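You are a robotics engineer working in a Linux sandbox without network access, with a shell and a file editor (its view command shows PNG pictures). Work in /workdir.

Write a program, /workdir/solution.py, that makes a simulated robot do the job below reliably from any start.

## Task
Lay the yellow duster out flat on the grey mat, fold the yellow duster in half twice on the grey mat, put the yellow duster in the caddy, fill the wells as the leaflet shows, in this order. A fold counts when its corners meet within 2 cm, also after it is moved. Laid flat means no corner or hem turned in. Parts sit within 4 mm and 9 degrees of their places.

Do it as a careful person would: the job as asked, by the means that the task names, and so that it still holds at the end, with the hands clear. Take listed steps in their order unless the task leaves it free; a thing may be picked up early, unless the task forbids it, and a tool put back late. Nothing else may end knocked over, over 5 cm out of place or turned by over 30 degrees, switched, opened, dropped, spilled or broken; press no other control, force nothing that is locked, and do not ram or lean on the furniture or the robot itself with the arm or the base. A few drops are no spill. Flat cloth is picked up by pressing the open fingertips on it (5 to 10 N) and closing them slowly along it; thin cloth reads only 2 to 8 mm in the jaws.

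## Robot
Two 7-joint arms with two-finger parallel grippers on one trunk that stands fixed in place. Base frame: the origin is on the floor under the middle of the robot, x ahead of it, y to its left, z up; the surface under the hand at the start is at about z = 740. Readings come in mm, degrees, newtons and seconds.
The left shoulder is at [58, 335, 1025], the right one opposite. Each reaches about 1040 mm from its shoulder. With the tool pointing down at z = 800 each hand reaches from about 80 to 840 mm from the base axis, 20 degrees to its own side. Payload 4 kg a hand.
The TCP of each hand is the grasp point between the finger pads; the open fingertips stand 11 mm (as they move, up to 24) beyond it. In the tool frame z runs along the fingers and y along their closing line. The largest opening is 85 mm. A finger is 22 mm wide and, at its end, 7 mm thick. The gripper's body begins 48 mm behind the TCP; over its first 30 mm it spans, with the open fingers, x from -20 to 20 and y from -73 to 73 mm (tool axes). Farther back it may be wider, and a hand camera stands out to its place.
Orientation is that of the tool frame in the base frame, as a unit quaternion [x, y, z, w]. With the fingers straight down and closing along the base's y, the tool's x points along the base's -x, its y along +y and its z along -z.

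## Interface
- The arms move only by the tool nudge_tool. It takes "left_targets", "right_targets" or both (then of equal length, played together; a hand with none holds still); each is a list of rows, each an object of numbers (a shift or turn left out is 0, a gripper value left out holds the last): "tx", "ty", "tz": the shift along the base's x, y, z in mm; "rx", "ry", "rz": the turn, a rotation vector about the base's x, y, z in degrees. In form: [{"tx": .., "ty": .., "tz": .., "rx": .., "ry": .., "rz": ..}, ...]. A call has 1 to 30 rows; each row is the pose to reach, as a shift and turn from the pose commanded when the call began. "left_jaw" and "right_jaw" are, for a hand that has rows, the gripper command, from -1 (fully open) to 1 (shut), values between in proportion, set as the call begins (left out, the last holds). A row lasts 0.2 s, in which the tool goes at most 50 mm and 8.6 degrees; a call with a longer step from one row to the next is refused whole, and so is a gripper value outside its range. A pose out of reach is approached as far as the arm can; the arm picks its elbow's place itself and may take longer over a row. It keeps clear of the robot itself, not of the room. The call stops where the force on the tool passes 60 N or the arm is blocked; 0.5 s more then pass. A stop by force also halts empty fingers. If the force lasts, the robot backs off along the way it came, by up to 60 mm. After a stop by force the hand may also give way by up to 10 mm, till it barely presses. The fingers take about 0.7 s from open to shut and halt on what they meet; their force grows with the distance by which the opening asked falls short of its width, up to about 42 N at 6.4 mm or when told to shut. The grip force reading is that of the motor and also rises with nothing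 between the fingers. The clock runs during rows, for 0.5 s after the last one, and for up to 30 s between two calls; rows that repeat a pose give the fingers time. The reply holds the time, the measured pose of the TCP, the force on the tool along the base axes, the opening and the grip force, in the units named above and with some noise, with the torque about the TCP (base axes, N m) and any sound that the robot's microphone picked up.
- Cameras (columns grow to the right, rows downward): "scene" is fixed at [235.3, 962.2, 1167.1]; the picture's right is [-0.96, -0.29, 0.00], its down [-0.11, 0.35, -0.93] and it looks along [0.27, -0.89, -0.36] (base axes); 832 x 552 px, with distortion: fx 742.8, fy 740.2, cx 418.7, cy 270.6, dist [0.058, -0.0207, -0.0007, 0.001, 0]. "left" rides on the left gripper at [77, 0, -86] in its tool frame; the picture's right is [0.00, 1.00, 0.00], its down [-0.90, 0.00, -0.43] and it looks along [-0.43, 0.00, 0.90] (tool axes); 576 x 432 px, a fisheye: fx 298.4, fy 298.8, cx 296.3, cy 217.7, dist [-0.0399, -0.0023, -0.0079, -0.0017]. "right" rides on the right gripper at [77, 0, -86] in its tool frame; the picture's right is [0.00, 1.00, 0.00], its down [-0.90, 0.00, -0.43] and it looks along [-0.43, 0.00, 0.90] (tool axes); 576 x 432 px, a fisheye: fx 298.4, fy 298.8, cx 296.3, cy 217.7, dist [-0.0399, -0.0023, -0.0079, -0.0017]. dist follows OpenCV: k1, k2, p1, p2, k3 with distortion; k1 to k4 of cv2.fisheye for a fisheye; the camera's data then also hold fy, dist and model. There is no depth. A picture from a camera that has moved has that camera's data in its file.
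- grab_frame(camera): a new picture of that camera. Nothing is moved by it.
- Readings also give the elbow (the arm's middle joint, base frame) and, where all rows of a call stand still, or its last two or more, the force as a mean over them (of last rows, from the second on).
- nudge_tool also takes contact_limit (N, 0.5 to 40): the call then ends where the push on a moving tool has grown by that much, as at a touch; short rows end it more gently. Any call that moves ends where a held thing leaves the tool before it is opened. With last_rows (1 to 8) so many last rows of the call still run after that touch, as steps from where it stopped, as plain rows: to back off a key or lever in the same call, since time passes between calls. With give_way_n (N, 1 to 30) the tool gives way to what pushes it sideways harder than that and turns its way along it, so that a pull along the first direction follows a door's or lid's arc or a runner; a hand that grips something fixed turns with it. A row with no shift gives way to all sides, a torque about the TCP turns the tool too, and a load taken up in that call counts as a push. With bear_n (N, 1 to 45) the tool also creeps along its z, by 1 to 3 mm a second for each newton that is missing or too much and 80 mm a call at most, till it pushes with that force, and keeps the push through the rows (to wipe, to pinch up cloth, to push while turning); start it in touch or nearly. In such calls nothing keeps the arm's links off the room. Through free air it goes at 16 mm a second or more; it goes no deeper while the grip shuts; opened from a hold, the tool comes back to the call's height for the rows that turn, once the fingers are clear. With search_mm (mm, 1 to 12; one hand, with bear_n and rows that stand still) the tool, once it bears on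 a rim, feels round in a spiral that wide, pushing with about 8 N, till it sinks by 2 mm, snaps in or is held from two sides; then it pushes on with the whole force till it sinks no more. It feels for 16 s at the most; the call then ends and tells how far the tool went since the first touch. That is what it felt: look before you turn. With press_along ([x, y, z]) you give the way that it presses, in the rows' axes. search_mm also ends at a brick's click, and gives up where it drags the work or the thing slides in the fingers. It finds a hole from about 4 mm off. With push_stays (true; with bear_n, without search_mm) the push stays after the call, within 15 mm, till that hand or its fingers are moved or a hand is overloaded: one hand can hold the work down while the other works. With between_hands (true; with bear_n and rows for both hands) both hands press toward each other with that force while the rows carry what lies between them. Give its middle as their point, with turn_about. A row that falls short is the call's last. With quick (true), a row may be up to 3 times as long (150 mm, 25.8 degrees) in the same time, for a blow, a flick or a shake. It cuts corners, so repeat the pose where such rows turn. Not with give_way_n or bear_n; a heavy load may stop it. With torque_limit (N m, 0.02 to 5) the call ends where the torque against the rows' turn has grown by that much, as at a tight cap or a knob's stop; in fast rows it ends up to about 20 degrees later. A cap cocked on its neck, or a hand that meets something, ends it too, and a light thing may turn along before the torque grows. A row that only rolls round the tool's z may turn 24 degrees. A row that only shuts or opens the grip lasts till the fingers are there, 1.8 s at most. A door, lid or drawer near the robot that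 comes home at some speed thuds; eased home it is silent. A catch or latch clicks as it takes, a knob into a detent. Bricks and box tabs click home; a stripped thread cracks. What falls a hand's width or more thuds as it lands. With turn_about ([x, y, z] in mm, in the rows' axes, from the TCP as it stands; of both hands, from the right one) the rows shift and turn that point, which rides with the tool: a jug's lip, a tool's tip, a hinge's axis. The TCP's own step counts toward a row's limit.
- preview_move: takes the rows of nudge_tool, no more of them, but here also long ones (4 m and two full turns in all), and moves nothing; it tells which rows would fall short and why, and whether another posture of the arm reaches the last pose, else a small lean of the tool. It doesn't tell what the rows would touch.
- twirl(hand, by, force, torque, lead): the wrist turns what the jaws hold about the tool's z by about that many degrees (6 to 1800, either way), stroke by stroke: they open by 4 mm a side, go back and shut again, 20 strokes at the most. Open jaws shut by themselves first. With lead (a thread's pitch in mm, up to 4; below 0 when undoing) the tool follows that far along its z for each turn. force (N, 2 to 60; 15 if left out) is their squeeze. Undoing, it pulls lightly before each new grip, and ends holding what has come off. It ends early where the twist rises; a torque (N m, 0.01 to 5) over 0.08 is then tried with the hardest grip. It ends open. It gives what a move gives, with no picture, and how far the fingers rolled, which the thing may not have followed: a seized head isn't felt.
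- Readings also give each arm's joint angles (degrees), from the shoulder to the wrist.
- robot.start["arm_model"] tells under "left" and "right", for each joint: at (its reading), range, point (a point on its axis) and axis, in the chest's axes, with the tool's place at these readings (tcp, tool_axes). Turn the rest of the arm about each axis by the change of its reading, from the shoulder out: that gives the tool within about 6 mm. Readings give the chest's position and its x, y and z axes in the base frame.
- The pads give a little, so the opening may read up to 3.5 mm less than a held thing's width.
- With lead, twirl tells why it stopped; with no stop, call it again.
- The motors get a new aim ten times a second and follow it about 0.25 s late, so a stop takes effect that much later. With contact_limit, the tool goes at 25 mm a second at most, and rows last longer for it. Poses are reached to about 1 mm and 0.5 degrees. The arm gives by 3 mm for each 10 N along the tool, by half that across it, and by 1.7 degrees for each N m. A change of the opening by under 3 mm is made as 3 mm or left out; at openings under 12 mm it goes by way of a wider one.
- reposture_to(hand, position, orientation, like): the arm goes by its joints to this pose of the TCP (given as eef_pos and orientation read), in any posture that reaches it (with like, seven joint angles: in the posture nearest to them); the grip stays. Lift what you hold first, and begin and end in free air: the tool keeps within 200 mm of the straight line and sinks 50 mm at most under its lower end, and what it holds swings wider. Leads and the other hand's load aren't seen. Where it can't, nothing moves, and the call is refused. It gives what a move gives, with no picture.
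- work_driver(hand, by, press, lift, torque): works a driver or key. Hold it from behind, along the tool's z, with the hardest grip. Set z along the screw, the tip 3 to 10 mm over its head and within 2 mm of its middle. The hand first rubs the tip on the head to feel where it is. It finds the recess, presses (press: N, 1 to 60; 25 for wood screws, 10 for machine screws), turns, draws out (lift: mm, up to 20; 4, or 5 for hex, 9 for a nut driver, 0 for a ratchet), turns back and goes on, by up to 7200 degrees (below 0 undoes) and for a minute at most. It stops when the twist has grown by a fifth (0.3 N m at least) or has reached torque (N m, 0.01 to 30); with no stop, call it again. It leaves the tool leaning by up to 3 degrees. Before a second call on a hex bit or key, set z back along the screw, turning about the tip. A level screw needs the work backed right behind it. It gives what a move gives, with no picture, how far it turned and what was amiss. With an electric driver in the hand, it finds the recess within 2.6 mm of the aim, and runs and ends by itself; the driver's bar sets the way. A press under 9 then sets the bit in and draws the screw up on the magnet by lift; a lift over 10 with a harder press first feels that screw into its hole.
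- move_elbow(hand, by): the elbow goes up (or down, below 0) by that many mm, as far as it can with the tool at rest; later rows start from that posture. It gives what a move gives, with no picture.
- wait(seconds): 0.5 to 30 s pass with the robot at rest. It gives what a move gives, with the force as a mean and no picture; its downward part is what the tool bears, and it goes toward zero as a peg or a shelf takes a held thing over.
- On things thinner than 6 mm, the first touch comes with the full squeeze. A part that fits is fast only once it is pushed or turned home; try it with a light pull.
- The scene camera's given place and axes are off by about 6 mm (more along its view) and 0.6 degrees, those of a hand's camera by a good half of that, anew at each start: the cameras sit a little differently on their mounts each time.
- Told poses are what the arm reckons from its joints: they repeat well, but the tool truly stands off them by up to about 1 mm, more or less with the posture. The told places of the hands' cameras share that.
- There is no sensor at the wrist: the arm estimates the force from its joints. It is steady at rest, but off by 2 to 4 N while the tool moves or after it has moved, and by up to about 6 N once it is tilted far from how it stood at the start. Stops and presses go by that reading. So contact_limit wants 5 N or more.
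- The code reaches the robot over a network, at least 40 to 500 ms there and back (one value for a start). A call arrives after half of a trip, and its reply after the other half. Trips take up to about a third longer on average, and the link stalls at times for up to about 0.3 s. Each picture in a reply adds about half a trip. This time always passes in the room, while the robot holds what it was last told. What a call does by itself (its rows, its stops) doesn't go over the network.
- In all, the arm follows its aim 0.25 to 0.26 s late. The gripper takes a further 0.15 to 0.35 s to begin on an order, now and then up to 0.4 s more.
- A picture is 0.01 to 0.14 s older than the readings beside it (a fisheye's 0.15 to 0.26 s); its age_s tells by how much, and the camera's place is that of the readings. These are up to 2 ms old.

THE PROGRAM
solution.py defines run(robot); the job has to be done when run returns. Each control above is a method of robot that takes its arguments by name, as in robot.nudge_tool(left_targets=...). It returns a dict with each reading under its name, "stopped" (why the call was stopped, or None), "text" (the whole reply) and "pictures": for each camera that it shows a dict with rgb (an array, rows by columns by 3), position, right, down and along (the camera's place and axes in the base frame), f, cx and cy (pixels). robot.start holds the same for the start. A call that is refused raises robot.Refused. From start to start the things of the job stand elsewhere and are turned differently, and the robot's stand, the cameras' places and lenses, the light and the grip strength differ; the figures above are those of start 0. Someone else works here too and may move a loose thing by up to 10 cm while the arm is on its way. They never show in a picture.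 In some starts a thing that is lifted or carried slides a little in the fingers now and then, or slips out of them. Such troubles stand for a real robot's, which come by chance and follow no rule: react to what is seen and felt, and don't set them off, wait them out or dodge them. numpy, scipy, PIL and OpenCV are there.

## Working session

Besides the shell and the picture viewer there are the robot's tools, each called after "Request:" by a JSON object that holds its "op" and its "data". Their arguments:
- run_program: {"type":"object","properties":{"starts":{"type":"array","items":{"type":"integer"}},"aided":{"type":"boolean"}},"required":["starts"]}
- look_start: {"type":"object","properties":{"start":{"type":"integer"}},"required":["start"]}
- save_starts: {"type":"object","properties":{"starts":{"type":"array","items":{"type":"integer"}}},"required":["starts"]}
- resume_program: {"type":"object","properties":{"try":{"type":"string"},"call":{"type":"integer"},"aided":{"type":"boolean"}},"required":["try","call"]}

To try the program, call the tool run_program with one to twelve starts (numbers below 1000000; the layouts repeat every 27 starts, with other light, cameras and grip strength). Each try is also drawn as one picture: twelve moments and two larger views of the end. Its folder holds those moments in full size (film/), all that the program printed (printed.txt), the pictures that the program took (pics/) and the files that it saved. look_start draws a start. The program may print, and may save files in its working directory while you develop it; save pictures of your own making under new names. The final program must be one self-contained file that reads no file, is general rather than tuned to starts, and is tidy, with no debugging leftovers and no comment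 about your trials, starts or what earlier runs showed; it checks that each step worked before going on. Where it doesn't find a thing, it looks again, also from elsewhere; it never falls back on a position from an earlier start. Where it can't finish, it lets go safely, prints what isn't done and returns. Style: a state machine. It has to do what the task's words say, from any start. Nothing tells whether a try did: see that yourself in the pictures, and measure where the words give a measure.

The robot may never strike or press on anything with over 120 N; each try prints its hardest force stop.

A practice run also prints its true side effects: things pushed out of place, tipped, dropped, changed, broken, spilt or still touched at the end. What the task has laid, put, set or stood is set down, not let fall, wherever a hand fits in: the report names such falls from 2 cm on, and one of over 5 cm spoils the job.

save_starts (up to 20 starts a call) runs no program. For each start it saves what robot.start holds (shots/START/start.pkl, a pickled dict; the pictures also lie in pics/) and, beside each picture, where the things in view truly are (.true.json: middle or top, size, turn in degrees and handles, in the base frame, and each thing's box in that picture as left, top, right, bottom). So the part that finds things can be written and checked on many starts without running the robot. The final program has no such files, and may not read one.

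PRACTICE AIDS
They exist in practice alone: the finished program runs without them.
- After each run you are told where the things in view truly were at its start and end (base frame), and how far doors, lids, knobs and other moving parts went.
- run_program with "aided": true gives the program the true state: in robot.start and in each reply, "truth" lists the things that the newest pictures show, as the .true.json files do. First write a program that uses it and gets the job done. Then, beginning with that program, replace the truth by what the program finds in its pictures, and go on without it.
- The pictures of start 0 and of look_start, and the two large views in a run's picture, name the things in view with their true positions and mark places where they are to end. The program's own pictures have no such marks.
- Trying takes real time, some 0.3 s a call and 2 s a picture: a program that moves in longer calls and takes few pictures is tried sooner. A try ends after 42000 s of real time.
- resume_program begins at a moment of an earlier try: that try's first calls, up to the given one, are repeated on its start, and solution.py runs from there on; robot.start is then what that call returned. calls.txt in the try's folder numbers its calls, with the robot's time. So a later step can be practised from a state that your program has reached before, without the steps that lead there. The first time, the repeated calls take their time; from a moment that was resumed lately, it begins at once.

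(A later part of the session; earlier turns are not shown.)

Request:
{"op": "run_program", "data": {"starts": [399,400,401,402,403,404,405,406,407,408,409,410], "aided": true}}

```text
start 399: the program ran to its end; ended at 872 s after 393 calls; force stops 0; side effects: none; picture: runs/103_start399/film.png
truly, at the start (base frame, mm): yellow duster middle [807.0, -434.0, 741.0], its own corners [[990.0, -552.0, 741.0], [924.0, -257.0, 742.0], [630.0, -328.0, 741.0], [709.0, -598.0, 719.0]], 100% lying open; grey mat top [588.0, -125.0, 744.0], turned -89.0 degrees; caddy top [518.0, 210.0, 746.0], turned -88.0 degrees; caddy middle [567.0, 212.0, 755.0], turned -88.0 degrees; silver paint bottle middle [618.0, 361.0, 783.0], turned -133.0 degrees; gold paint bottle middle [736.0, 431.0, 777.0], turned 92.0 degrees; black paint bottle middle [607.0, 417.0, 783.0], turned -161.0 degrees; white glue bottle middle [710.0, 378.0, 792.0], turned -159.0 degrees; red paint dauber middle [569.0, 523.0, 751.0], turned 3.0 degrees; blue paint dauber middle [563.0, 462.0, 776.0], turned -2.0 degrees; green paint dauber middle [445.0, 383.0, 776.0], turned 34.0 degrees; orange paint dauber middle [489.0, 330.0, 768.0], turned -102.0 degrees; bottle board middle [568.0, 420.0, 743.0], turned -90.0 degrees; grey mat middle [588.0, -125.0, 742.0], turned -89.0 degrees
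truly, at the end (base frame, mm): yellow duster middle [510.0, 215.0, 750.0], its own corners [[587.0, 144.0, 748.0], [582.0, 147.0, 749.0], [586.0, 151.0, 761.0], [582.0, 149.0, 747.0]], 26% lying open; grey mat top [588.0, -125.0, 744.0], turned -89.0 degrees; caddy top [518.0, 210.0, 746.0], turned -88.0 degrees; caddy middle [567.0, 212.0, 755.0], turned -88.0 degrees; silver paint bottle middle [692.0, 288.0, 783.0], turned 122.0 degrees; gold paint bottle middle [694.0, 241.0, 783.0], turned -43.0 degrees; black paint bottle middle [697.0, 192.0, 783.0], turned -72.0 degrees; white glue bottle middle [697.0, 145.0, 792.0], turned -84.0 degrees; red paint dauber middle [642.0, 285.0, 776.0], turned 17.0 degrees; blue paint dauber middle [642.0, 237.0, 776.0], turned -32.0 degrees; green paint dauber middle [645.0, 191.0, 776.0], turned 4.0 degrees; orange paint dauber middle [645.0, 143.0, 776.0], turned 38.0 degrees; bottle board middle [568.0, 421.0, 743.0], turned -91.0 degrees; grey mat middle [588.0, -125.0, 742.0], turned -89.0 degrees; caddy leaflet middle [917.0, 253.0, 873.0], turned -97.0 degrees
insert: the hand does not hold the red dauber
All done.

start 400: the program ran to its end; ended at 712 s after 338 calls; force stops 0; side effects: none; picture: runs/103_start400/film.png
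truly, at the start (base frame, mm): yellow duster middle [771.0, -455.0, 740.0], its own corners [[966.0, -560.0, 741.0], [877.0, -271.0, 742.0], [585.0, -356.0, 741.0], [685.0, -599.0, 763.0]], 100% lying open; grey mat top [595.0, -124.0, 744.0], turned -86.0 degrees; caddy top [528.0, 214.0, 746.0], turned -88.0 degrees; caddy middle [577.0, 216.0, 755.0], turned -88.0 degrees; silver paint bottle middle [631.0, 457.0, 783.0], turned 150.0 degrees; gold paint bottle middle [711.0, 434.0, 783.0], turned -167.0 degrees; black paint bottle middle [493.0, 527.0, 755.0], turned 178.0 degrees; white glue bottle middle [606.0, 376.0, 792.0], turned 28.0 degrees; red paint dauber middle [496.0, 361.0, 776.0], turned 30.0 degrees; blue paint dauber middle [699.0, 525.0, 751.0], turned 178.0 degrees; green paint dauber middle [453.0, 441.0, 776.0], turned 150.0 degrees; orange paint dauber middle [720.0, 377.0, 776.0], turned -115.0 degrees; grey mat middle [595.0, -124.0, 742.0], turned -86.0 degrees; bottle board middle [587.0, 419.0, 743.0], turned -88.0 degrees
truly, at the end (base frame, mm): yellow duster middle [527.0, 224.0, 750.0], its own corners [[605.0, 149.0, 748.0], [594.0, 153.0, 753.0], [606.0, 175.0, 756.0], [595.0, 151.0, 747.0]], 25% lying open; grey mat top [595.0, -124.0, 744.0], turned -86.0 degrees; caddy top [528.0, 214.0, 746.0], turned -88.0 degrees; caddy middle [577.0, 216.0, 755.0], turned -88.0 degrees; silver paint bottle middle [703.0, 292.0, 783.0], turned 135.0 degrees; gold paint bottle middle [704.0, 245.0, 783.0], turned -122.0 degrees; black paint bottle middle [706.0, 196.0, 783.0], turned 141.0 degrees; white glue bottle middle [708.0, 149.0, 792.0], turned 118.0 degrees; red paint dauber middle [651.0, 290.0, 776.0], turned 29.0 degrees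; blue paint dauber middle [653.0, 242.0, 776.0], turned 162.0 degrees; green paint dauber middle [655.0, 194.0, 776.0], turned 120.0 degrees; orange paint dauber middle [656.0, 147.0, 776.0], turned -70.0 degrees; bottle board middle [587.0, 419.0, 743.0], turned -88.0 degrees; grey mat middle [595.0, -124.0, 742.0], turned -86.0 degrees
All done.

start 401: the program ran to its end; ended at 604 s after 339 calls; force stops 0; side effects: none; picture: runs/103_start401/film.png
truly, at the start (base frame, mm): yellow duster middle [632.0, -336.0, 740.0], its own corners [[802.0, -477.0, 741.0], [772.0, -176.0, 742.0], [470.0, -201.0, 741.0], [502.0, -495.0, 728.0]], 100% lying open; grey mat top [445.0, 0.0, 744.0], turned -89.0 degrees; caddy top [367.0, 320.0, 746.0], turned -94.0 degrees; caddy middle [416.0, 316.0, 755.0], turned -94.0 degrees; silver paint bottle middle [545.0, 493.0, 783.0], turned 55.0 degrees; gold paint bottle middle [580.0, 569.0, 783.0], turned 25.0 degrees; black paint bottle middle [492.0, 583.0, 783.0], turned 63.0 degrees; white glue bottle middle [335.0, 591.0, 792.0], turned -34.0 degrees; red paint dauber middle [499.0, 516.0, 776.0], turned -180.0 degrees; blue paint dauber middle [430.0, 622.0, 751.0], turned 176.0 degrees; green paint dauber middle [397.0, 551.0, 776.0], turned 179.0 degrees; orange paint dauber middle [272.0, 530.0, 770.0], turned -174.0 degrees; grey mat middle [445.0, 0.0, 742.0], turned -89.0 degrees; bottle board middle [438.0, 525.0, 743.0], turned -95.0 degrees; caddy leaflet middle [766.0, 309.0, 873.0], turned -94.0 degrees
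truly, at the end (base frame, mm): yellow duster middle [395.0, -58.0, 755.0], its own corners [[433.0, -133.0, 746.0], [425.0, -78.0, 764.0], [441.0, 0.0, 750.0], [444.0, -153.0, 747.0]], 25% lying open; grey mat top [445.0, 0.0, 744.0], turned -89.0 degrees; caddy top [367.0, 320.0, 746.0], turned -94.0 degrees; caddy middle [416.0, 316.0, 755.0], turned -94.0 degrees; silver paint bottle middle [545.0, 493.0, 783.0], turned 55.0 degrees; gold paint bottle middle [580.0, 569.0, 783.0], turned 25.0 degrees; black paint bottle middle [492.0, 583.0, 783.0], turned 63.0 degrees; white glue bottle middle [335.0, 591.0, 792.0], turned -34.0 degrees; red paint dauber middle [499.0, 516.0, 776.0], turned -180.0 degrees; blue paint dauber middle [430.0, 622.0, 751.0], turned 176.0 degrees; green paint dauber middle [397.0, 551.0, 776.0], turned 179.0 degrees; orange paint dauber middle [272.0, 530.0, 770.0], turned -174.0 degrees; bottle board middle [438.0, 525.0, 743.0], turned -95.0 degrees; grey mat middle [445.0, 0.0, 742.0], turned -89.0 degrees; caddy leaflet middle [766.0, 309.0, 873.0], turned -94.0 degrees
fold_twice: the right hand does not hold the duster
smooth_packet: the duster is not folded twice
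check_strip: the duster is not folded in half
check_strip: the duster is not folded in half
check_strip: the duster is not folded in half
check_strip: the duster is not folded in half
check_strip: the duster is not folded in half
check_strip: the duster is not folded in half
check_strip: the duster is not folded in half
check_strip: the duster is not folded in half
check_strip: the duster is not folded in half
check_strip: the duster is not folded in half
check_strip: the duster is not folded in half
check_strip: the duster is not folded in half
check_strip: the duster is not folded in half
Not done: put it in the caddy; put the silver paint in its well; put the gold paint in its well; put the black paint in its well; put the glue in its well; put the red dauber in its well; put the blue dauber in its well; put the green dauber in its well; put the orange dauber in its well

start 402: the program ran to its end; ended at 850 s after 407 calls; force stops 0; side effects: none; picture: runs/103_start402/film.png
truly, at the start (base frame, mm): yellow duster middle [580.0, -333.0, 741.0], its own corners [[796.0, -381.0, 741.0], [632.0, -127.0, 746.0], [374.0, -287.0, 741.0], [536.0, -499.0, 769.0]], 100% lying open; grey mat top [502.0, 1.0, 744.0], turned -89.0 degrees; caddy top [447.0, 313.0, 746.0], turned -92.0 degrees; caddy middle [496.0, 312.0, 755.0], turned -92.0 degrees; silver paint bottle middle [402.0, 532.0, 783.0], turned 97.0 degrees; gold paint bottle middle [596.0, 593.0, 783.0], turned -41.0 degrees; black paint bottle middle [432.0, 487.0, 783.0], turned 25.0 degrees; white glue bottle middle [382.0, 658.0, 757.0], turned -165.0 degrees; red paint dauber middle [590.0, 451.0, 770.0], turned 144.0 degrees; blue paint dauber middle [457.0, 626.0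, 751.0], turned 12.0 degrees; green paint dauber middle [504.0, 441.0, 751.0], turned -144.0 degrees; orange paint dauber middle [477.0, 514.0, 776.0], turned 53.0 degrees; bottle board middle [510.0, 541.0, 743.0], turned -78.0 degrees; caddy leaflet middle [816.0, 351.0, 873.0], turned -88.0 degrees; grey mat middle [502.0, 1.0, 742.0], turned -89.0 degrees
truly, at the end (base frame, mm): yellow duster middle [443.0, 322.0, 750.0], its own corners [[519.0, 252.0, 748.0], [514.0, 253.0, 749.0], [516.0, 253.0, 756.0], [516.0, 253.0, 747.0]], 26% lying open; grey mat top [502.0, 1.0, 744.0], turned -89.0 degrees; caddy top [447.0, 314.0, 746.0], turned -92.0 degrees; caddy middle [496.0, 312.0, 755.0], turned -92.0 degrees; silver paint bottle middle [626.0, 380.0, 783.0], turned 7.0 degrees; gold paint bottle middle [625.0, 334.0, 783.0], turned -75.0 degrees; black paint bottle middle [623.0, 286.0, 783.0], turned 132.0 degrees; white glue bottle middle [623.0, 238.0, 792.0], turned 105.0 degrees; red paint dauber middle [575.0, 381.0, 776.0], turned 144.0 degrees; blue paint dauber middle [573.0, 335.0, 776.0], turned -47.0 degrees; green paint dauber middle [572.0, 287.0, 776.0], turned -126.0 degrees; orange paint dauber middle [571.0, 239.0, 776.0], turned 84.0 degrees; bottle board middle [510.0, 539.0, 743.0], turned -78.0 degrees; grey mat middle [502.0, 1.0, 742.0], turned -89.0 degrees; caddy leaflet middle [816.0, 351.0, 873.0], turned -88.0 degrees
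fetch: a move was stopped: stopped in row 7 (left hand): the held thing left the tool; the commanded pose is now the measured one
fetch: a move was stopped: stopped in row 5 (left hand): the held thing left the tool; the commanded pose is now the measured one
All done.

start 403: the program ran to its end; ended at 872 s after 350 calls; force stops 0; side effects: none; picture: runs/103_start403/film.png
truly, at the start (base frame, mm): yellow duster middle [707.0, -308.0, 741.0], its own corners [[928.0, -333.0, 741.0], [737.0, -97.0, 743.0], [498.0, -284.0, 741.0], [687.0, -499.0, 765.0]], 100% lying open; grey mat top [545.0, 0.0, 744.0], turned -91.0 degrees; caddy top [473.0, 314.0, 746.0], turned -92.0 degrees; caddy middle [521.0, 312.0, 755.0], turned -92.0 degrees; silver paint bottle middle [568.0, 494.0, 783.0], turned -87.0 degrees; gold paint bottle middle [720.0, 540.0, 755.0], turned 92.0 degrees; black paint bottle middle [570.0, 546.0, 783.0], turned -2.0 degrees; white glue bottle middle [646.0, 474.0, 792.0], turned -123.0 degrees; red paint dauber middle [464.0, 620.0, 751.0], turned -176.0 degrees; blue paint dauber middle [372.0, 488.0, 770.0], turned 78.0 degrees; green paint dauber middle [480.0, 433.0, 768.0], turned 178.0 degrees; orange paint dauber middle [645.0, 626.0, 751.0], turned -176.0 degrees; bottle board middle [531.0, 524.0, 743.0], turned -87.0 degrees; caddy leaflet middle [850.0, 280.0, 873.0], turned -89.0 degrees; grey mat middle [545.0, 0.0, 742.0], turned -91.0 degrees
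truly, at the end (base frame, mm): yellow duster middle [477.0, 320.0, 750.0], its own corners [[553.0, 243.0, 748.0], [547.0, 249.0, 749.0], [555.0, 271.0, 756.0], [547.0, 246.0, 747.0]], 26% lying open; grey mat top [545.0, 0.0, 744.0], turned -91.0 degrees; caddy top [473.0, 314.0, 746.0], turned -92.0 degrees; caddy middle [522.0, 312.0, 755.0], turned -92.0 degrees; silver paint bottle middle [653.0, 379.0, 783.0], turned 169.0 degrees; gold paint bottle middle [650.0, 330.0, 783.0], turned -152.0 degrees; black paint bottle middle [649.0, 282.0, 783.0], turned 104.0 degrees; white glue bottle middle [646.0, 235.0, 792.0], turned -18.0 degrees; red paint dauber middle [601.0, 382.0, 776.0], turned -48.0 degrees; blue paint dauber middle [600.0, 333.0, 776.0], turned 108.0 degrees; green paint dauber middle [597.0, 284.0, 776.0], turned -18.0 degrees; orange paint dauber middle [595.0, 238.0, 776.0], turned 102.0 degrees; bottle board middle [531.0, 524.0, 743.0], turned -87.0 degrees; grey mat middle [545.0, 0.0, 742.0], turned -91.0 degrees; caddy leaflet middle [850.0, 280.0, 873.0], turned -89.0 degrees
All done.

start 404: the program ran to its end; ended at 761 s after 356 calls; force stops 0; side effects: none; picture: runs/103_start404/film.png
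truly, at the start (base frame, mm): yellow duster middle [759.0, -429.0, 741.0], its own corners [[909.0, -593.0, 740.0], [921.0, -291.0, 742.0], [618.0, -273.0, 745.0], [606.0, -575.0, 741.0]], 100% lying open; grey mat top [544.0, -117.0, 744.0], turned -92.0 degrees; caddy top [467.0, 214.0, 746.0], turned -93.0 degrees; caddy middle [516.0, 212.0, 755.0], turned -93.0 degrees; silver paint bottle middle [574.0, 425.0, 783.0], turned 177.0 degrees; gold paint bottle middle [643.0, 483.0, 783.0], turned 122.0 degrees; black paint bottle middle [526.0, 419.0, 783.0], turned 74.0 degrees; white glue bottle middle [647.0, 400.0, 792.0], turned -121.0 degrees; red paint dauber middle [443.0, 483.0, 776.0], turned -163.0 degrees; blue paint dauber middle [548.0, 344.0, 751.0], turned -176.0 degrees; green paint dauber middle [390.0, 426.0, 776.0], turned -105.0 degrees; orange paint dauber middle [547.0, 488.0, 776.0], turned 114.0 degrees; bottle board middle [514.0, 439.0, 743.0], turned -88.0 degrees; grey mat middle [544.0, -117.0, 742.0], turned -92.0 degrees; caddy leaflet middle [869.0, 203.0, 873.0], turned -91.0 degrees
truly, at the end (base frame, mm): yellow duster middle [465.0, 207.0, 750.0], its own corners [[522.0, 115.0, 760.0], [511.0, 116.0, 765.0], [549.0, 165.0, 754.0], [526.0, 134.0, 747.0]], 30% lying open; grey mat top [544.0, -117.0, 744.0], turned -91.0 degrees; caddy top [467.0, 214.0, 746.0], turned -93.0 degrees; caddy middle [516.0, 212.0, 755.0], turned -93.0 degrees; silver paint bottle middle [647.0, 278.0, 783.0], turned 176.0 degrees; gold paint bottle middle [644.0, 231.0, 783.0], turned -177.0 degrees; black paint bottle middle [643.0, 182.0, 783.0], turned 179.0 degrees; white glue bottle middle [641.0, 135.0, 792.0], turned -16.0 degrees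; red paint dauber middle [596.0, 280.0, 776.0], turned -163.0 degrees; blue paint dauber middle [594.0, 232.0, 776.0], turned -143.0 degrees; green paint dauber middle [591.0, 184.0, 776.0], turned -135.0 degrees; orange paint dauber middle [590.0, 137.0, 776.0], turned 144.0 degrees; bottle board middle [514.0, 439.0, 743.0], turned -88.0 degrees; grey mat middle [544.0, -117.0, 742.0], turned -91.0 degrees; caddy leaflet middle [869.0, 203.0, 873.0], turned -91.0 degrees
All done.

start 405: the program ran to its end; ended at 699 s after 358 calls; force stops 0; side effects: none; picture: runs/103_start405/film.png
truly, at the start (base frame, mm): yellow duster middle [739.0, -464.0, 741.0], its own corners [[927.0, -582.0, 741.0], [858.0, -287.0, 742.0], [561.0, -350.0, 744.0], [630.0, -644.0, 738.0]], 100% lying open; grey mat top [545.0, -170.0, 744.0], turned -91.0 degrees; caddy top [466.0, 158.0, 746.0], turned -89.0 degrees; caddy middle [515.0, 158.0, 755.0], turned -89.0 degrees; silver paint bottle middle [384.0, 324.0, 783.0], turned 54.0 degrees; gold paint bottle middle [563.0, 388.0, 783.0], turned -92.0 degrees; black paint bottle middle [565.0, 322.0, 783.0], turned 179.0 degrees; white glue bottle middle [426.0, 380.0, 792.0], turned -155.0 degrees; red paint dauber middle [505.0, 299.0, 776.0], turned -138.0 degrees; blue paint dauber middle [513.0, 457.0, 751.0], turned 176.0 degrees; green paint dauber middle [411.0, 445.0, 770.0], turned -172.0 degrees; orange paint dauber middle [483.0, 378.0, 776.0], turned -108.0 degrees; grey mat middle [545.0, -170.0, 742.0], turned -91.0 degrees; bottle board middle [523.0, 361.0, 743.0], turned -93.0 degrees
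truly, at the end (base frame, mm): yellow duster middle [464.0, 172.0, 750.0], its own corners [[541.0, 105.0, 748.0], [542.0, 108.0, 748.0], [545.0, 113.0, 755.0], [535.0, 107.0, 747.0]], 27% lying open; grey mat top [545.0, -170.0, 744.0], turned -91.0 degrees; caddy top [466.0, 158.0, 746.0], turned -89.0 degrees; caddy middle [515.0, 158.0, 755.0], turned -89.0 degrees; silver paint bottle middle [643.0, 231.0, 783.0], turned 84.0 degrees; gold paint bottle middle [643.0, 184.0, 783.0], turned -47.0 degrees; black paint bottle middle [643.0, 136.0, 783.0], turned -90.0 degrees; white glue bottle middle [644.0, 89.0, 792.0], turned -65.0 degrees; red paint dauber middle [592.0, 231.0, 776.0], turned -137.0 degrees; blue paint dauber middle [592.0, 184.0, 776.0], turned -146.0 degrees; green paint dauber middle [592.0, 135.0, 776.0], turned 158.0 degrees; orange paint dauber middle [593.0, 88.0, 776.0], turned -63.0 degrees; bottle board middle [523.0, 361.0, 743.0], turned -93.0 degrees; grey mat middle [545.0, -170.0, 742.0], turned -91.0 degrees; caddy leaflet middle [871.0, 126.0, 873.0], turned -99.0 degrees
All done.

start 406: the program ran to its end; ended at 1212 s after 621 calls; force stops 0; side effects: none; picture: runs/103_start406/film.png
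truly, at the start (base frame, mm): yellow duster middle [610.0, -315.0, 741.0], its own corners [[811.0, -407.0, 741.0], [704.0, -124.0, 742.0], [419.0, -227.0, 741.0], [527.0, -496.0, 724.0]], 100% lying open; grey mat top [445.0, -8.0, 744.0], turned -94.0 degrees; caddy top [381.0, 320.0, 746.0], turned -90.0 degrees; caddy middle [430.0, 320.0, 755.0], turned -90.0 degrees; silver paint bottle middle [367.0, 637.0, 755.0], turned 178.0 degrees; gold paint bottle middle [548.0, 549.0, 783.0], turned -95.0 degrees; black paint bottle middle [460.0, 585.0, 783.0], turned 9.0 degrees; white glue bottle middle [543.0, 485.0, 792.0], turned -95.0 degrees; red paint dauber middle [366.0, 445.0, 766.0], turned -9.0 degrees; blue paint dauber middle [396.0, 503.0, 776.0], turned 39.0 degrees; green paint dauber middle [268.0, 599.0, 751.0], turned 86.0 degrees; orange paint dauber middle [386.0, 561.0, 776.0], turned -119.0 degrees; grey mat middle [445.0, -8.0, 742.0], turned -94.0 degrees; bottle board middle [441.0, 526.0, 743.0], turned -95.0 degrees; caddy leaflet middle [762.0, 304.0, 873.0], turned -89.0 degrees
truly, at the end (base frame, mm): yellow duster middle [382.0, 319.0, 749.0], its own corners [[448.0, 233.0, 747.0], [444.0, 237.0, 750.0], [465.0, 269.0, 752.0], [447.0, 247.0, 747.0]], 28% lying open; grey mat top [445.0, -8.0, 744.0], turned -94.0 degrees; caddy top [381.0, 320.0, 746.0], turned -90.0 degrees; caddy middle [430.0, 320.0, 755.0], turned -90.0 degrees; silver paint bottle middle [557.0, 393.0, 783.0], turned -177.0 degrees; gold paint bottle middle [557.0, 345.0, 783.0], turned -35.0 degrees; black paint bottle middle [558.0, 297.0, 783.0], turned 114.0 degrees; white glue bottle middle [557.0, 248.0, 792.0], turned 10.0 degrees; red paint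 dauber middle [363.0, 393.0, 768.0], turned 29.0 degrees; blue paint dauber middle [396.0, 503.0, 776.0], turned 39.0 degrees; green paint dauber middle [268.0, 599.0, 751.0], turned 86.0 degrees; orange paint dauber middle [386.0, 561.0, 776.0], turned -119.0 degrees; bottle board middle [441.0, 526.0, 743.0], turned -95.0 degrees; grey mat middle [445.0, -8.0, 742.0], turned -94.0 degrees; caddy leaflet middle [762.0, 304.0, 873.0], turned -89.0 degrees
fetch: a move was stopped: stopped in row 9 (left hand): the held thing left the tool; the commanded pose is now the measured one
fetch: the red dauber was not found
fetch: the red dauber was not found
fetch: the red dauber was not found
fetch: the red dauber was not found
fetch: the red dauber was not found
fetch: the red dauber was not found
fetch: the red dauber was not found
fetch: the red dauber was not found
fetch: the red dauber was not found
fetch: the red dauber was not found
fetch: the red dauber was not found
fetch: the red dauber was not found
fetch: the red dauber was not found
fetch: the red dauber was not found
Not done: put the red dauber in its well; put the blue dauber in its well; put the green dauber in its well; put the orange dauber in its well

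start 407: the program ran to its end; ended at 816 s after 382 calls; force stops 0; side effects: none; picture: runs/103_start407/film.png
truly, at the start (base frame, mm): yellow duster middle [649.0, -411.0, 741.0], its own corners [[855.0, -490.0, 741.0], [731.0, -215.0, 745.0], [453.0, -335.0, 741.0], [577.0, -594.0, 723.0]], 100% lying open; grey mat top [545.0, -109.0, 744.0], turned -89.0 degrees; caddy top [459.0, 209.0, 746.0], turned -90.0 degrees; caddy middle [508.0, 209.0, 755.0], turned -90.0 degrees; silver paint bottle middle [592.0, 531.0, 755.0], turned -2.0 degrees; gold paint bottle middle [659.0, 533.0, 755.0], turned -1.0 degrees; black paint bottle middle [522.0, 456.0, 783.0], turned 90.0 degrees; white glue bottle middle [667.0, 365.0, 792.0], turned -117.0 degrees; red paint dauber middle [717.0, 472.0, 751.0], turned -79.0 degrees; blue paint dauber middle [469.0, 439.0, 776.0], turned 22.0 degrees; green paint dauber middle [434.0, 388.0, 776.0], turned -89.0 degrees; orange paint dauber middle [363.0, 394.0, 751.0], turned -85.0 degrees; grey mat middle [545.0, -109.0, 742.0], turned -89.0 degrees; bottle board middle [538.0, 422.0, 743.0], turned -89.0 degrees; caddy leaflet middle [854.0, 225.0, 873.0], turned -89.0 degrees
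truly, at the end (base frame, mm): yellow duster middle [458.0, 208.0, 750.0], its own corners [[517.0, 115.0, 747.0], [513.0, 118.0, 748.0], [545.0, 168.0, 754.0], [518.0, 131.0, 747.0]], 29% lying open; grey mat top [546.0, -110.0, 744.0], turned -89.0 degrees; caddy top [459.0, 208.0, 746.0], turned -90.0 degrees; caddy middle [508.0, 209.0, 755.0], turned -90.0 degrees; silver paint bottle middle [636.0, 281.0, 783.0], turned 50.0 degrees; gold paint bottle middle [636.0, 232.0, 783.0], turned 37.0 degrees; black paint bottle middle [636.0, 185.0, 783.0], turned -179.0 degrees; white glue bottle middle [637.0, 137.0, 792.0], turned -27.0 degrees; red paint dauber middle [583.0, 280.0, 776.0], turned -153.0 degrees; blue paint dauber middle [584.0, 233.0, 776.0], turned 54.0 degrees; green paint dauber middle [585.0, 185.0, 776.0], turned -120.0 degrees; orange paint dauber middle [585.0, 136.0, 776.0], turned 141.0 degrees; bottle board middle [538.0, 422.0, 743.0], turned -89.0 degrees; grey mat middle [546.0, -110.0, 742.0], turned -89.0 degrees; caddy leaflet middle [854.0, 225.0, 873.0], turned -89.0 degrees
fetch: a move was stopped: stopped in row 6 (left hand): the held thing left the tool; the commanded pose is now the measured one
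All done.

start 408: the program ran to its end; ended at 1027 s after 516 calls; force stops 0; side effects: none; picture: runs/103_start408/film.png
truly, at the start (base frame, mm): yellow duster middle [668.0, -355.0, 741.0], its own corners [[882.0, -410.0, 741.0], [727.0, -151.0, 742.0], [464.0, -300.0, 741.0], [616.0, -549.0, 727.0]], 100% lying open; grey mat top [488.0, -52.0, 744.0], turned -92.0 degrees; caddy top [438.0, 261.0, 746.0], turned -87.0 degrees; caddy middle [487.0, 264.0, 755.0], turned -87.0 degrees; silver paint bottle middle [381.0, 506.0, 783.0], turned -108.0 degrees; gold paint bottle middle [594.0, 572.0, 755.0], turned 179.0 degrees; black paint bottle middle [663.0, 438.0, 755.0], turned 93.0 degrees; white glue bottle middle [572.0, 455.0, 792.0], turned -84.0 degrees; red paint dauber middle [291.0, 506.0, 751.0], turned -89.0 degrees; blue paint dauber middle [506.0, 497.0, 776.0], turned -174.0 degrees; green paint dauber middle [305.0, 419.0, 751.0], turned 90.0 degrees; orange paint dauber middle [529.0, 586.0, 751.0], turned 178.0 degrees; grey mat middle [488.0, -52.0, 742.0], turned -92.0 degrees; bottle board middle [480.0, 470.0, 743.0], turned -90.0 degrees; caddy leaflet middle [822.0, 271.0, 873.0], turned -100.0 degrees
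truly, at the end (base frame, mm): yellow duster middle [429.0, 275.0, 750.0], its own corners [[500.0, 206.0, 748.0], [503.0, 211.0, 749.0], [510.0, 213.0, 751.0], [508.0, 212.0, 749.0]], 27% lying open; grey mat top [489.0, -52.0, 744.0], turned -92.0 degrees; caddy top [438.0, 262.0, 746.0], turned -87.0 degrees; caddy middle [487.0, 264.0, 755.0], turned -87.0 degrees; silver paint bottle middle [612.0, 344.0, 783.0], turned -108.0 degrees; gold paint bottle middle [614.0, 297.0, 783.0], turned -99.0 degrees; black paint bottle middle [616.0, 249.0, 783.0], turned -169.0 degrees; white glue bottle middle [619.0, 200.0, 792.0], turned 7.0 degrees; red paint dauber middle [558.0, 342.0, 776.0], turned 129.0 degrees; blue paint dauber middle [562.0, 293.0, 776.0], turned -23.0 degrees; green paint dauber middle [564.0, 246.0, 776.0], turned 70.0 degrees; orange paint dauber middle [567.0, 198.0, 776.0], turned -166.0 degrees; bottle board middle [480.0, 470.0, 743.0], turned -90.0 degrees; grey mat middle [489.0, -52.0, 742.0], turned -92.0 degrees; caddy leaflet middle [822.0, 271.0, 873.0], turned -100.0 degrees
fold_twice: the right hand does not hold the duster
fetch: a move was stopped: out of reach
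insert: the hand does not hold the green dauber
All done.

start 409: the program ran to its end; ended at 1099 s after 466 calls; force stops 0; side effects: none; picture: runs/103_start409/film.png
truly, at the start (base frame, mm): yellow duster middle [841.0, -373.0, 740.0], its own corners [[994.0, -533.0, 741.0], [1001.0, -231.0, 742.0], [698.0, -218.0, 741.0], [691.0, -520.0, 741.0]], 100% lying open; grey mat top [635.0, -36.0, 744.0], turned -90.0 degrees; caddy top [581.0, 270.0, 746.0], turned -90.0 degrees; caddy middle [630.0, 270.0, 755.0], turned -90.0 degrees; silver paint bottle middle [824.0, 425.0, 755.0], turned 91.0 degrees; gold paint bottle middle [724.0, 511.0, 783.0], turned 77.0 degrees; black paint bottle middle [653.0, 533.0, 783.0], turned -126.0 degrees; white glue bottle middle [486.0, 496.0, 792.0], turned 146.0 degrees; red paint dauber middle [534.0, 386.0, 770.0], turned 103.0 degrees; blue paint dauber middle [526.0, 446.0, 776.0], turned 13.0 degrees; green paint dauber middle [452.0, 444.0, 751.0], turned -96.0 degrees; orange paint dauber middle [694.0, 387.0, 770.0], turned 22.0 degrees; grey mat middle [635.0, -36.0, 742.0], turned -90.0 degrees; bottle board middle [630.0, 470.0, 743.0], turned -90.0 degrees
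truly, at the end (base frame, mm): yellow duster middle [581.0, 275.0, 750.0], its own corners [[657.0, 198.0, 748.0], [654.0, 203.0, 752.0], [660.0, 228.0, 757.0], [654.0, 200.0, 747.0]], 26% lying open; grey mat top [635.0, -36.0, 744.0], turned -90.0 degrees; caddy top [581.0, 270.0, 746.0], turned -90.0 degrees; caddy middle [630.0, 270.0, 755.0], turned -90.0 degrees; silver paint bottle middle [758.0, 342.0, 783.0], turned 33.0 degrees; gold paint bottle middle [758.0, 295.0, 783.0], turned -2.0 degrees; black paint bottle middle [758.0, 246.0, 783.0], turned 10.0 degrees; white glue bottle middle [759.0, 199.0, 792.0], turned 14.0 degrees; red paint dauber middle [706.0, 342.0, 776.0], turned 113.0 degrees; blue paint dauber middle [706.0, 295.0, 776.0], turned -122.0 degrees; green paint dauber middle [706.0, 247.0, 776.0], turned 31.0 degrees; orange paint dauber middle [706.0, 199.0, 776.0], turned 163.0 degrees; bottle board middle [630.0, 470.0, 743.0], turned -90.0 degrees; grey mat middle [635.0, -36.0, 742.0], turned -90.0 degrees; caddy leaflet middle [952.0, 232.0, 873.0], turned -94.0 degrees
insert: the hand does not hold the gold paint
fetch: a move was stopped: stopped in row 8 (left hand): the held thing left the tool; the commanded pose is now the measured one
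All done.

start 410: the program ran to its end; ended at 589 s after 281 calls; force stops 0; side effects: none; picture: runs/103_start410/film.png
truly, at the start (base frame, mm): yellow duster middle [663.0, -317.0, 741.0], its own corners [[849.0, -437.0, 741.0], [784.0, -141.0, 742.0], [487.0, -201.0, 741.0], [551.0, -496.0, 737.0]], 100% lying open; grey mat top [533.0, -8.0, 744.0], turned -90.0 degrees; caddy top [499.0, 314.0, 746.0], turned -87.0 degrees; caddy middle [547.0, 316.0, 755.0], turned -87.0 degrees; silver paint bottle middle [498.0, 631.0, 755.0], turned -2.0 degrees; gold paint bottle middle [613.0, 535.0, 783.0], turned -123.0 degrees; black paint bottle middle [568.0, 466.0, 783.0], turned 18.0 degrees; white glue bottle middle [656.0, 466.0, 792.0], turned 77.0 degrees; red paint dauber middle [564.0, 521.0, 776.0], turned 51.0 degrees; blue paint dauber middle [422.0, 580.0, 776.0], turned 170.0 degrees; green paint dauber middle [491.0, 473.0, 776.0], turned 153.0 degrees; orange paint dauber middle [350.0, 482.0, 751.0], turned -84.0 degrees; grey mat middle [533.0, -8.0, 742.0], turned -90.0 degrees; bottle board middle [530.0, 520.0, 743.0], turned -90.0 degrees; caddy leaflet middle [830.0, 340.0, 873.0], turned -90.0 degrees
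truly, at the end (base frame, mm): yellow duster middle [494.0, 340.0, 752.0], its own corners [[575.0, 280.0, 748.0], [569.0, 270.0, 753.0], [580.0, 289.0, 754.0], [567.0, 274.0, 747.0]], 25% lying open; grey mat top [533.0, -8.0, 744.0], turned -90.0 degrees; caddy top [499.0, 314.0, 746.0], turned -87.0 degrees; caddy middle [547.0, 316.0, 755.0], turned -87.0 degrees; silver paint bottle middle [498.0, 631.0, 755.0], turned -2.0 degrees; gold paint bottle middle [613.0, 535.0, 783.0], turned -123.0 degrees; black paint bottle middle [568.0, 466.0, 783.0], turned 18.0 degrees; white glue bottle middle [656.0, 466.0, 792.0], turned 77.0 degrees; red paint dauber middle [564.0, 521.0, 776.0], turned 51.0 degrees; blue paint dauber middle [422.0, 580.0, 776.0], turned 170.0 degrees; green paint dauber middle [491.0, 473.0, 776.0], turned 153.0 degrees; orange paint dauber middle [350.0, 482.0, 751.0], turned -84.0 degrees; bottle board middle [530.0, 520.0, 743.0], turned -90.0 degrees; grey mat middle [533.0, -8.0, 742.0], turned -90.0 degrees; caddy leaflet middle [830.0, 340.0, 873.0], turned -90.0 degrees
check_stowed: the duster does not lie folded in the caddy
check_stowed: the duster does not lie folded in the caddy
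check_stowed: the duster does not lie folded in the caddy
check_stowed: the duster does not lie folded in the caddy
check_stowed: the duster does not lie folded in the caddy
check_stowed: the duster does not lie folded in the caddy
check_stowed: the duster does not lie folded in the caddy
check_stowed: the duster does not lie folded in the caddy
check_stowed: the duster does not lie folded in the caddy
check_stowed: the duster does not lie folded in the caddy
check_stowed: the duster does not lie folded in the caddy
check_stowed: the duster does not lie folded in the caddy
check_stowed: the duster does not lie folded in the caddy
check_stowed: the duster does not lie folded in the caddy
check_stowed: the duster does not lie folded in the caddy
Not done: put it in the caddy; put the silver paint in its well; put the gold paint in its well; put the black paint in its well; put the glue in its well; put the red dauber in its well; put the blue dauber in its well; put the green dauber in its well; put the orange dauber in its well
```

```bash
cd /workdir && ./f3.sh 103 | cut -c1-260; grep -h "#> stowed\|#> packet" runs/103_*/log.txt | uniq | head -60
```

```text
399 S0 |  -6,-14  -6, -7 w3.6 2.3 |   1, -9  -5,-15   2, -6 z16 =18 |   1, -9  -4,-16   0,-12 z12 =16 |   1, -9  -4,-16   0,-12 z12 =16 |   4, -5   0, -2   4,  2 z14 =14 insert the hand does not hold the red dauber
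400 S38 |  -7,-14  -3, -6 w6.4 2.4 |   7, -5  -8,-13  -2, -2 z15 =18 |   7, -5  -7,-15  -3, -8 z 9 =17 |   7, -5  -7,-15  -3, -8 z 8 =17 |  10, -3   0,  2  12, 23 z 9 =27
401 S46 | -11, 21  37,  4 w2.2 9.6 | -11, 20 -18, 75  -1,153 z 3 =153 fold_twice the right hand does not hold the duster smooth_packet the duster is not folded twice check_strip the duster is not folded in half check_strip the duster is not folded in half chec
402 S0 |  -5, -5  -4, -9 w3.5 2.9 |   2,  0  -2, -9   1, -5 z 8 = 9 |   3,  0  -2,-10   1,-12 z 7 =13 |   3,  0  -2,-10   1,-12 z 7 =13 |   3, -1  -1,  0   1,  0 z 9 = 9 fetch a move was stopped: stopped in row 7 (left hand): the held thing left the tool; the 
403 S38 |  -6,-14   2, -9 w3.5 2.4 |   5,-10  -1,-12  -2, -4 z18 =20 |   5,-10  -1,-14  -1,-11 z 9 =14 |   5,-10  -1,-14  -1,-11 z 9 =14 |   6, -3  -1,  3   8, 25 z 9 =29
404 S46 |  -1, -2  -3, -7 w3.6 9.5 |   8,  1   3, -9   4, -1 z15 =15 |   8, -4   2,-17   5,-10 z10 =18 |   8, -4   2,-17   5,-10 z 9 =18 |  -4,-20 -15,-19  21, 31 z 7 =62
405 S0 |  -9,-11  -5, -8 w3.6 2.4 |   4, -2  -1,-13   2,-10 z 9 =13 |   4, -4  -1,-18   2,-17 z 6 =18 |   4, -4  -1,-18   2,-17 z 6 =18 |   6, -2   7,  1  10,  6 z 8 =14
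406 S38 |  -1,-13   0,-11 w2.5 9.2 |   4, -9   0, -9  -5, -6 z13 =15 |   4, -9   0,-11  -5,-13 z 8 =16 |   4, -9   0,-11  -5,-13 z 8 =16 |   2,-14  -2,-11  16, 23 z 7 =40 fetch a move was stopped: stopped in row 9 (left hand): the held thing left the tool; the
407 S46 |  -6,-16   0,-10 w4.1 9.2 |   3,-11   1,-12   2, -2 z15 =16 |   3,-11   2,-13   2, -9 z 9 =13 |   3,-11   2,-13   2, -9 z 9 =13 |  -2,-16  -5,-13  28, 36 z 7 =60 fetch a move was stopped: stopped in row 6 (left hand): the held thing left the tool; the
408 S0 | -13,-14  -4,-12 w2.1 2.4 2.8 | -10, -8  -4,-10  -4, -8 z 4 =12 | -10, -7  -5,-13  -2,-14 z 3 =14 | -10, -7  -5,-13  -2,-14 z 3 =14 |  -8, -7  -5, -2   2,  0 z 2 =12 fold_twice the right hand does not hold the duster fetch a move was stopped: out of re
409 S38 |  -5,-11  -1, -4 w4.9 2.4 |   3, -7   2,-10   1,  2 z20 =22 |   3,-10   2,-14   2, -7 z10 =15 |   3,-10   2,-14   2, -7 z10 =15 |   3, -2  -1,  3   6, 28 z10 =31 insert the hand does not hold the gold paint fetch a move was stopped: stopped in row 8 (
410 S46 |  -1, -4  -4, -4 w3.3 5.9 |   8,  4  -2,-11   2,  2 z16 =19 |   8,  4  -1,-12   3, -5 z 9 =18 |   8,  4  -1,-12   3, -5 z 9 =18 |   8,  6   2, -4  13, 15 z 7 =21 check_stowed the duster does not lie folded in the caddy check_stowed the duster does not
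#> packet [155. 158.] 2
#> stowed [152. 152.] [-7.  6.  8.] [83. 82.]
#> packet [153. 153.] -1
#> packet [153. 153.] 0
#> stowed [152. 164.] [-1. 11.  8.] [77. 95.]
#> packet [139. 192.] -6
#> packet [160. 154.] 4
#> packet [161. 154.] 4
#> stowed [158. 151.] [-2. 10.  8.] [85. 88.]
#> packet [155. 154.] 0
#> packet [157. 154.] 0
#> stowed [153. 165.] [5. 9. 8.] [85. 96.]
#> packet [161. 155.] 6
#> packet [159. 158.] 4
#> stowed [163. 183.] [ 5. -5.  8.] [84. 98.]
#> packet [159. 159.] 0
#> packet [159. 158.] 0
#> stowed [152. 158.] [-2. 16.  8.] [80. 96.]
#> packet [154. 156.] 0
#> packet [156. 154.] 0
#> stowed [159. 169.] [6. 2. 8.] [83. 86.]
#> packet [154. 153.] 0
#> packet [154. 154.] 0
#> stowed [165. 175.] [ 7. -0.  8.] [86. 93.]
#> packet [165. 152.] 4
#> packet [165. 153.] 3
#> stowed [163. 154.] [-8. 17.  8.] [91. 94.]
#> packet [154. 156.] 0
#> packet [155. 157.] 0
#> stowed [153. 164.] [1. 7. 8.] [79. 91.]
#> packet [156. 159.] 3
#> packet [155. 158.] 2
#> stowed [156. 152.] [ 1. 27.  8.] [ 81. 105.]
#> stowed [156. 153.] [ 1. 28.  8.] [ 81. 106.]
#> stowed [156. 152.] [ 1. 27.  8.] [ 81. 105.]
#> stowed [156. 153.] [ 1. 26.  8.] [ 81. 105.]
#> stowed [156. 152.] [ 1. 27.  8.] [ 81. 105.]
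```

```bash
cd /workdir && sed -n '/^## check_strip/,$p' runs/103_start401/log.txt | head -90 | cut -c1-200 | grep -v "^[0-9]* nudge.*w4\.\| w85" | head -70
```

```text
## check_strip 88 [[4, -164, 1], [6, 137, 4], [-2, 146, 1], [-3, -152, 1]] top 17 open 0.52
89 nudge t193 r p[370, -291, 984] F[-3, -1, 1] w21.5 g0 q[16, 5, 9, 114, -1, 62, 45]  
90 nudge t195 l p[369, -2, 1025] F[-1, 0, 0] w3.7 g0 q[29, 23, -27, 84, 10, 75, 34]  
91 look left [[4, -164, 1], [6, 137, 4], [-2, 146, 1], [-3, -152, 1]] top 17 open 0.52
92 nudge t198 l p[371, -58, 1025] F[-2, 1, 0] w3.7 g0 q[36, 29, -26, 75, 13, 79, 29]  
93 look left [[4, -164, 1], [6, 137, 4], [-2, 146, 1], [-3, -152, 1]] top 17 open 0.52
94 nudge t200 l p[368, 63, 1025] F[0, -1, 0] w3.7 g0 q[21, 17, -26, 92, 8, 73, 41]  
95 look left [[4, -164, 1], [6, 137, 4], [-2, 146, 1], [-3, -152, 1]] top 17 open 0.52
96 nudge t207 l p[448, 144, 811] F[-2, 1, 3] w0.0 g36 q[5, 51, 0, 89, -32, 71, -31] r p[452, -163, 810] F[-2, 1, 2] w0.0 g35 q[14, 52, 19, 88, -41, 79, -20]  
97 look left [[4, -164, 1], [6, 137, 4], [-2, 146, 1], [-3, -152, 1]] top 17 open 0.52
98 look right [[4, -164, 1], [6, 137, 4], [-2, 146, 1], [-3, -152, 1]] top 17 open 0.52
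#> strip 6 -12 6
99 nudge t213 l p[383, 97, 811] F[-1, -1, 2] w0.0 g35 q[26, 33, -13, 114, 12, 35, 23] r p[386, -129, 811] F[-1, 0, 0] w0.0 g35 q[35, 31, 4, 117, -4, 32, 42]  
100 nudge t214 l p[382, 98, 772] F[-1, -1, 1] w0.0 g35 q[28, 38, -11, 116, 14, 28, 21] r p[386, -129, 773] F[-3, 1, 1] w0.0 g35 q[34, 36, 3, 118, -4, 26, 43]  
101 nudge t216 l p[383, 97, 769] F[-2, 0, 5] w0.0 g35 q[28, 38, -10, 116, 14, 27, 20] r p[387, -128, 770] F[-2, 1, 7] w0.0 g35 q[34, 36, 3, 118, -4, 26, 43]  
102 nudge t217 l p[376, 99, 769] F[2, -1, 4] w0.0 g35 q[29, 38, -10, 117, 15, 26, 20] r p[376, -126, 770] F[0, 1, 5] w0.0 g35 q[35, 36, 3, 120, -5, 24, 42]  
103 nudge t218 l p[375, 99, 818] F[-1, 1, 0] w0.0 g35 q[26, 32, -13, 115, 12, 34, 22] r p[373, -126, 817] F[-4, 2, -1] w0.0 g36 q[36, 29, 4, 118, -4, 33, 41]  
## check_strip 103 [[-6, -163, 1], [0, 137, 5], [-2, 146, 1], [-3, -152, 2]] top 25 open 0.52
104 nudge t221 r p[370, -292, 984] F[-2, 0, 0] w0.0 g36 q[20, 5, 14, 114, -1, 61, 45]  
106 look left [[-6, -163, 1], [0, 137, 5], [-2, 146, 1], [-3, -152, 2]] top 25 open 0.52
108 look left [[-6, -163, 1], [0, 137, 5], [-2, 146, 1], [-3, -152, 2]] top 25 open 0.52
110 look left [[-6, -163, 1], [0, 137, 5], [-2, 146, 1], [-3, -152, 2]] top 25 open 0.52
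111 nudge t235 l p[446, 144, 810] F[-3, 1, 2] w0.0 g35 q[6, 51, 2, 90, -33, 72, -30] r p[451, -161, 810] F[-3, 0, 1] w0.0 g36 q[16, 53, 22, 88, -43, 81, -19]  
112 look left [[-6, -163, 1], [0, 137, 5], [-2, 146, 1], [-3, -152, 2]] top 25 open 0.52
113 look right [[-6, -163, 1], [0, 137, 5], [-2, 146, 1], [-3, -152, 2]] top 25 open 0.52
#> strip 1 -12 -3
## fold_twice 113 [[-6, -163, 1], [0, 137, 5], [-2, 146, 1], [-3, -152, 2]] top 25 open 0.52
114 nudge t240 l p[378, 430, 1004] F[0, -2, 1] w0.0 g35 q[-19, 6, -2, 108, 0, 66, 67]  
115 nudge t244 r p[356, 130, 808] F[-2, 0, 0] w38.1 g0 q[71, 48, 24, 82, -20, 55, -42]  
116 nudge t245 r p[357, 129, 768] F[-3, 1, 0] w38.1 g0 q[70, 52, 22, 83, -21, 52, -41]  
117 nudge t246 r p[356, 130, 767] F[-3, -1, 8] w38.1 g0 q[70, 52, 22, 83, -21, 51, -41]  
118 nudge t248 r p[357, 128, 768] F[-4, 3, 6] w32.6 g0 q[70, 52, 22, 83, -21, 51, -40]  
119 nudge t249 r p[358, 125, 769] F[-3, 4, 6] w23.7 g0 q[70, 51, 22, 84, -21, 50, -40]  
120 nudge t251 r p[358, 122, 769] F[-4, 3, 7] w18.5 g0 q[69, 51, 22, 85, -21, 50, -40]  
121 nudge t252 r p[358, 119, 769] F[-1, 1, 7] w12.9 g0 q[69, 51, 22, 85, -21, 50, -40]  
122 nudge t258 r p[358, 115, 769] F[-1, 5, 5] w3.0 g6 q[69, 50, 22, 86, -21, 48, -39]  
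123 nudge t259 r p[358, 112, 769] F[-1, 2, 3] w3.0 g7 q[69, 50, 22, 87, -21, 49, -39]  
124 nudge t260 r p[357, 111, 771] F[-3, 0, 0] w3.0 g7 q[69, 50, 22, 87, -21, 49, -39]  
125 nudge t262 r p[357, 111, 772] F[-3, 0, 0] w5.5 g0 q[69, 50, 22, 87, -21, 49, -39]  
126 nudge t263 r p[357, 111, 772] F[-4, 0, 0] w2.2 g44 q[69, 50, 22, 87, -21, 49, -39]  
#> grip 2.2
!! fold_twice the right hand does not hold the duster
## recover_duster 126 [[9, -154, 1], [-13, 135, 33], [-13, 147, 5], [-3, -152, 1]] top 33 open 0.48
127 nudge t264 r p[357, 112, 778] F[-2, 1, -1] w2.2 g44 q[69, 49, 22, 86, -21, 50, -39]  
128 nudge t266 r p[357, 112, 778] F[-2, 1, -2] w45.9 g0 q[69, 49, 22, 86, -21, 50, -39]  
129 nudge t269 l p[379, 429, 1004] F[-1, 0, 1] w0.0 g35 q[-19, 6, -2, 108, 0, 66, 67] r p[356, 112, 881] F[-2, 0, 0] w45.9 g0 q[70, 41, 24, 81, -16, 63, -42]  
130 nudge t272 r p[369, -291, 984] F[-3, 0, 0] w45.9 g0 q[31, 4, 26, 115, -2, 61, 46]  
132 look left [[9, -154, 1], [-7, 146, 4], [-10, 147, 1], [-3, -152, 1]] top 25 open 0.50
134 look left [[9, -154, 1], [-7, 146, 4], [-10, 147, 1], [-3, -152, 1]] top 25 open 0.50
136 look left [[9, -154, 1], [-7, 146, 4], [-10, 147, 1], [-3, -152, 1]] top 25 open 0.50
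## check_strip 136 [[9, -154, 1], [-7, 146, 4], [-10, 147, 1], [-3, -152, 1]] top 25 open 0.50
137 nudge t283 r p[369, -291, 984] F[-3, 0, -1] w45.9 g0 q[32, 4, 26, 115, -2, 61, 46]  
139 look left [[9, -154, 1], [-7, 146, 4], [-10, 147, 1], [-3, -152, 1]] top 25 open 0.50
141 look left [[9, -154, 1], [-7, 146, 4], [-10, 147, 1], [-3, -152, 1]] top 25 open 0.50
143 look left [[9, -154, 1], [-7, 146, 4], [-10, 147, 1], [-3, -152, 1]] top 25 open 0.50
144 nudge t297 l p[446, 144, 810] F[-2, 0, 3] w0.0 g36 q[5, 51, 0, 89, -32, 71, -32] r p[452, -154, 810] F[-2, 0, 3] w0.0 g35 q[21, 54, 29, 88, -48, 84, -15]  
145 look left [[9, -154, 1], [-7, 146, 4], [-10, 147, 1], [-3, -152, 1]] top 25 open 0.50
146 look right [[9, -154, 1], [-7, 146, 4], [-10, 147, 1], [-3, -152, 1]] top 25 open 0.50
#> strip 28 7 6
147 nudge t303 l p[382, 107, 811] F[-2, -1, 2] w0.0 g35 q[24, 32, -14, 115, 12, 34, 24] r p[385, -119, 811] F[-3, 4, 2] w0.0 g35 q[45, 32, 17, 117, -17, 34, 53]  
148 nudge t304 l p[382, 108, 773] F[0, 0, 2] w0.0 g36 q[27, 37, -11, 116, 14, 28, 22] r p[385, -118, 773] F[-3, 0, -1] w0.0 g35 q[44, 37, 15, 118, -18, 28, 55]  
149 nudge t306 l p[381, 108, 770] F[-1, 1, 2] w0.0 g35 q[27, 38, -11, 116, 15, 27, 22] r p[385, -118, 770] F[-2, 0, 9] w0.0 g35 q[43, 37, 14, 118, -18, 27, 55]  
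150 nudge t307 l p[382, 108, 769] F[-2, 1, 8] w0.0 g36 q[27, 38, -10, 116, 15, 27, 21] r p[385, -118, 770] F[-2, 0, 7] w0.0 g35 q[43, 37, 14, 118, -18, 27, 55]  
151 nudge t309 l p[351, 90, 769] F[2, 1, 7] w0.0 g35 q[33, 37, -10, 119, 14, 25, 17] r p[375, -134, 770] F[-2, 6, 8] w0.0 g35 q[41, 36, 13, 122, -18, 24, 57]  
152 nudge t310 l p[348, 90, 817] F[-1, 0, 1] w0.0 g36 q[30, 30, -13, 118, 12, 33, 19] r p[373, -136, 817] F[-1, 1, -2] w0.0 g35 q[44, 29, 17, 120, -15, 33, 53]  
## check_strip 152 [[-6, -165, 1], [-36, 130, 3], [-10, 146, 1], [-3, -153, 1]] top 27 open 0.52
153 nudge t313 r p[369, -291, 984] F[-1, 1, 1] w0.0 g36 q[34, 4, 29, 115, -2, 61, 47]  
155 look left [[-6, -165, 1], [-36, 130, 3], [-10, 146, 1], [-3, -153, 1]] top 27 open 0.52
157 look left [[-6, -165, 1], [-36, 130, 3], [-10, 146, 1], [-3, -153, 1]] top 27 open 0.52
159 look left [[-6, -165, 1], [-36, 130, 3], [-10, 146, 1], [-3, -153, 1]] top 27 open 0.52
```

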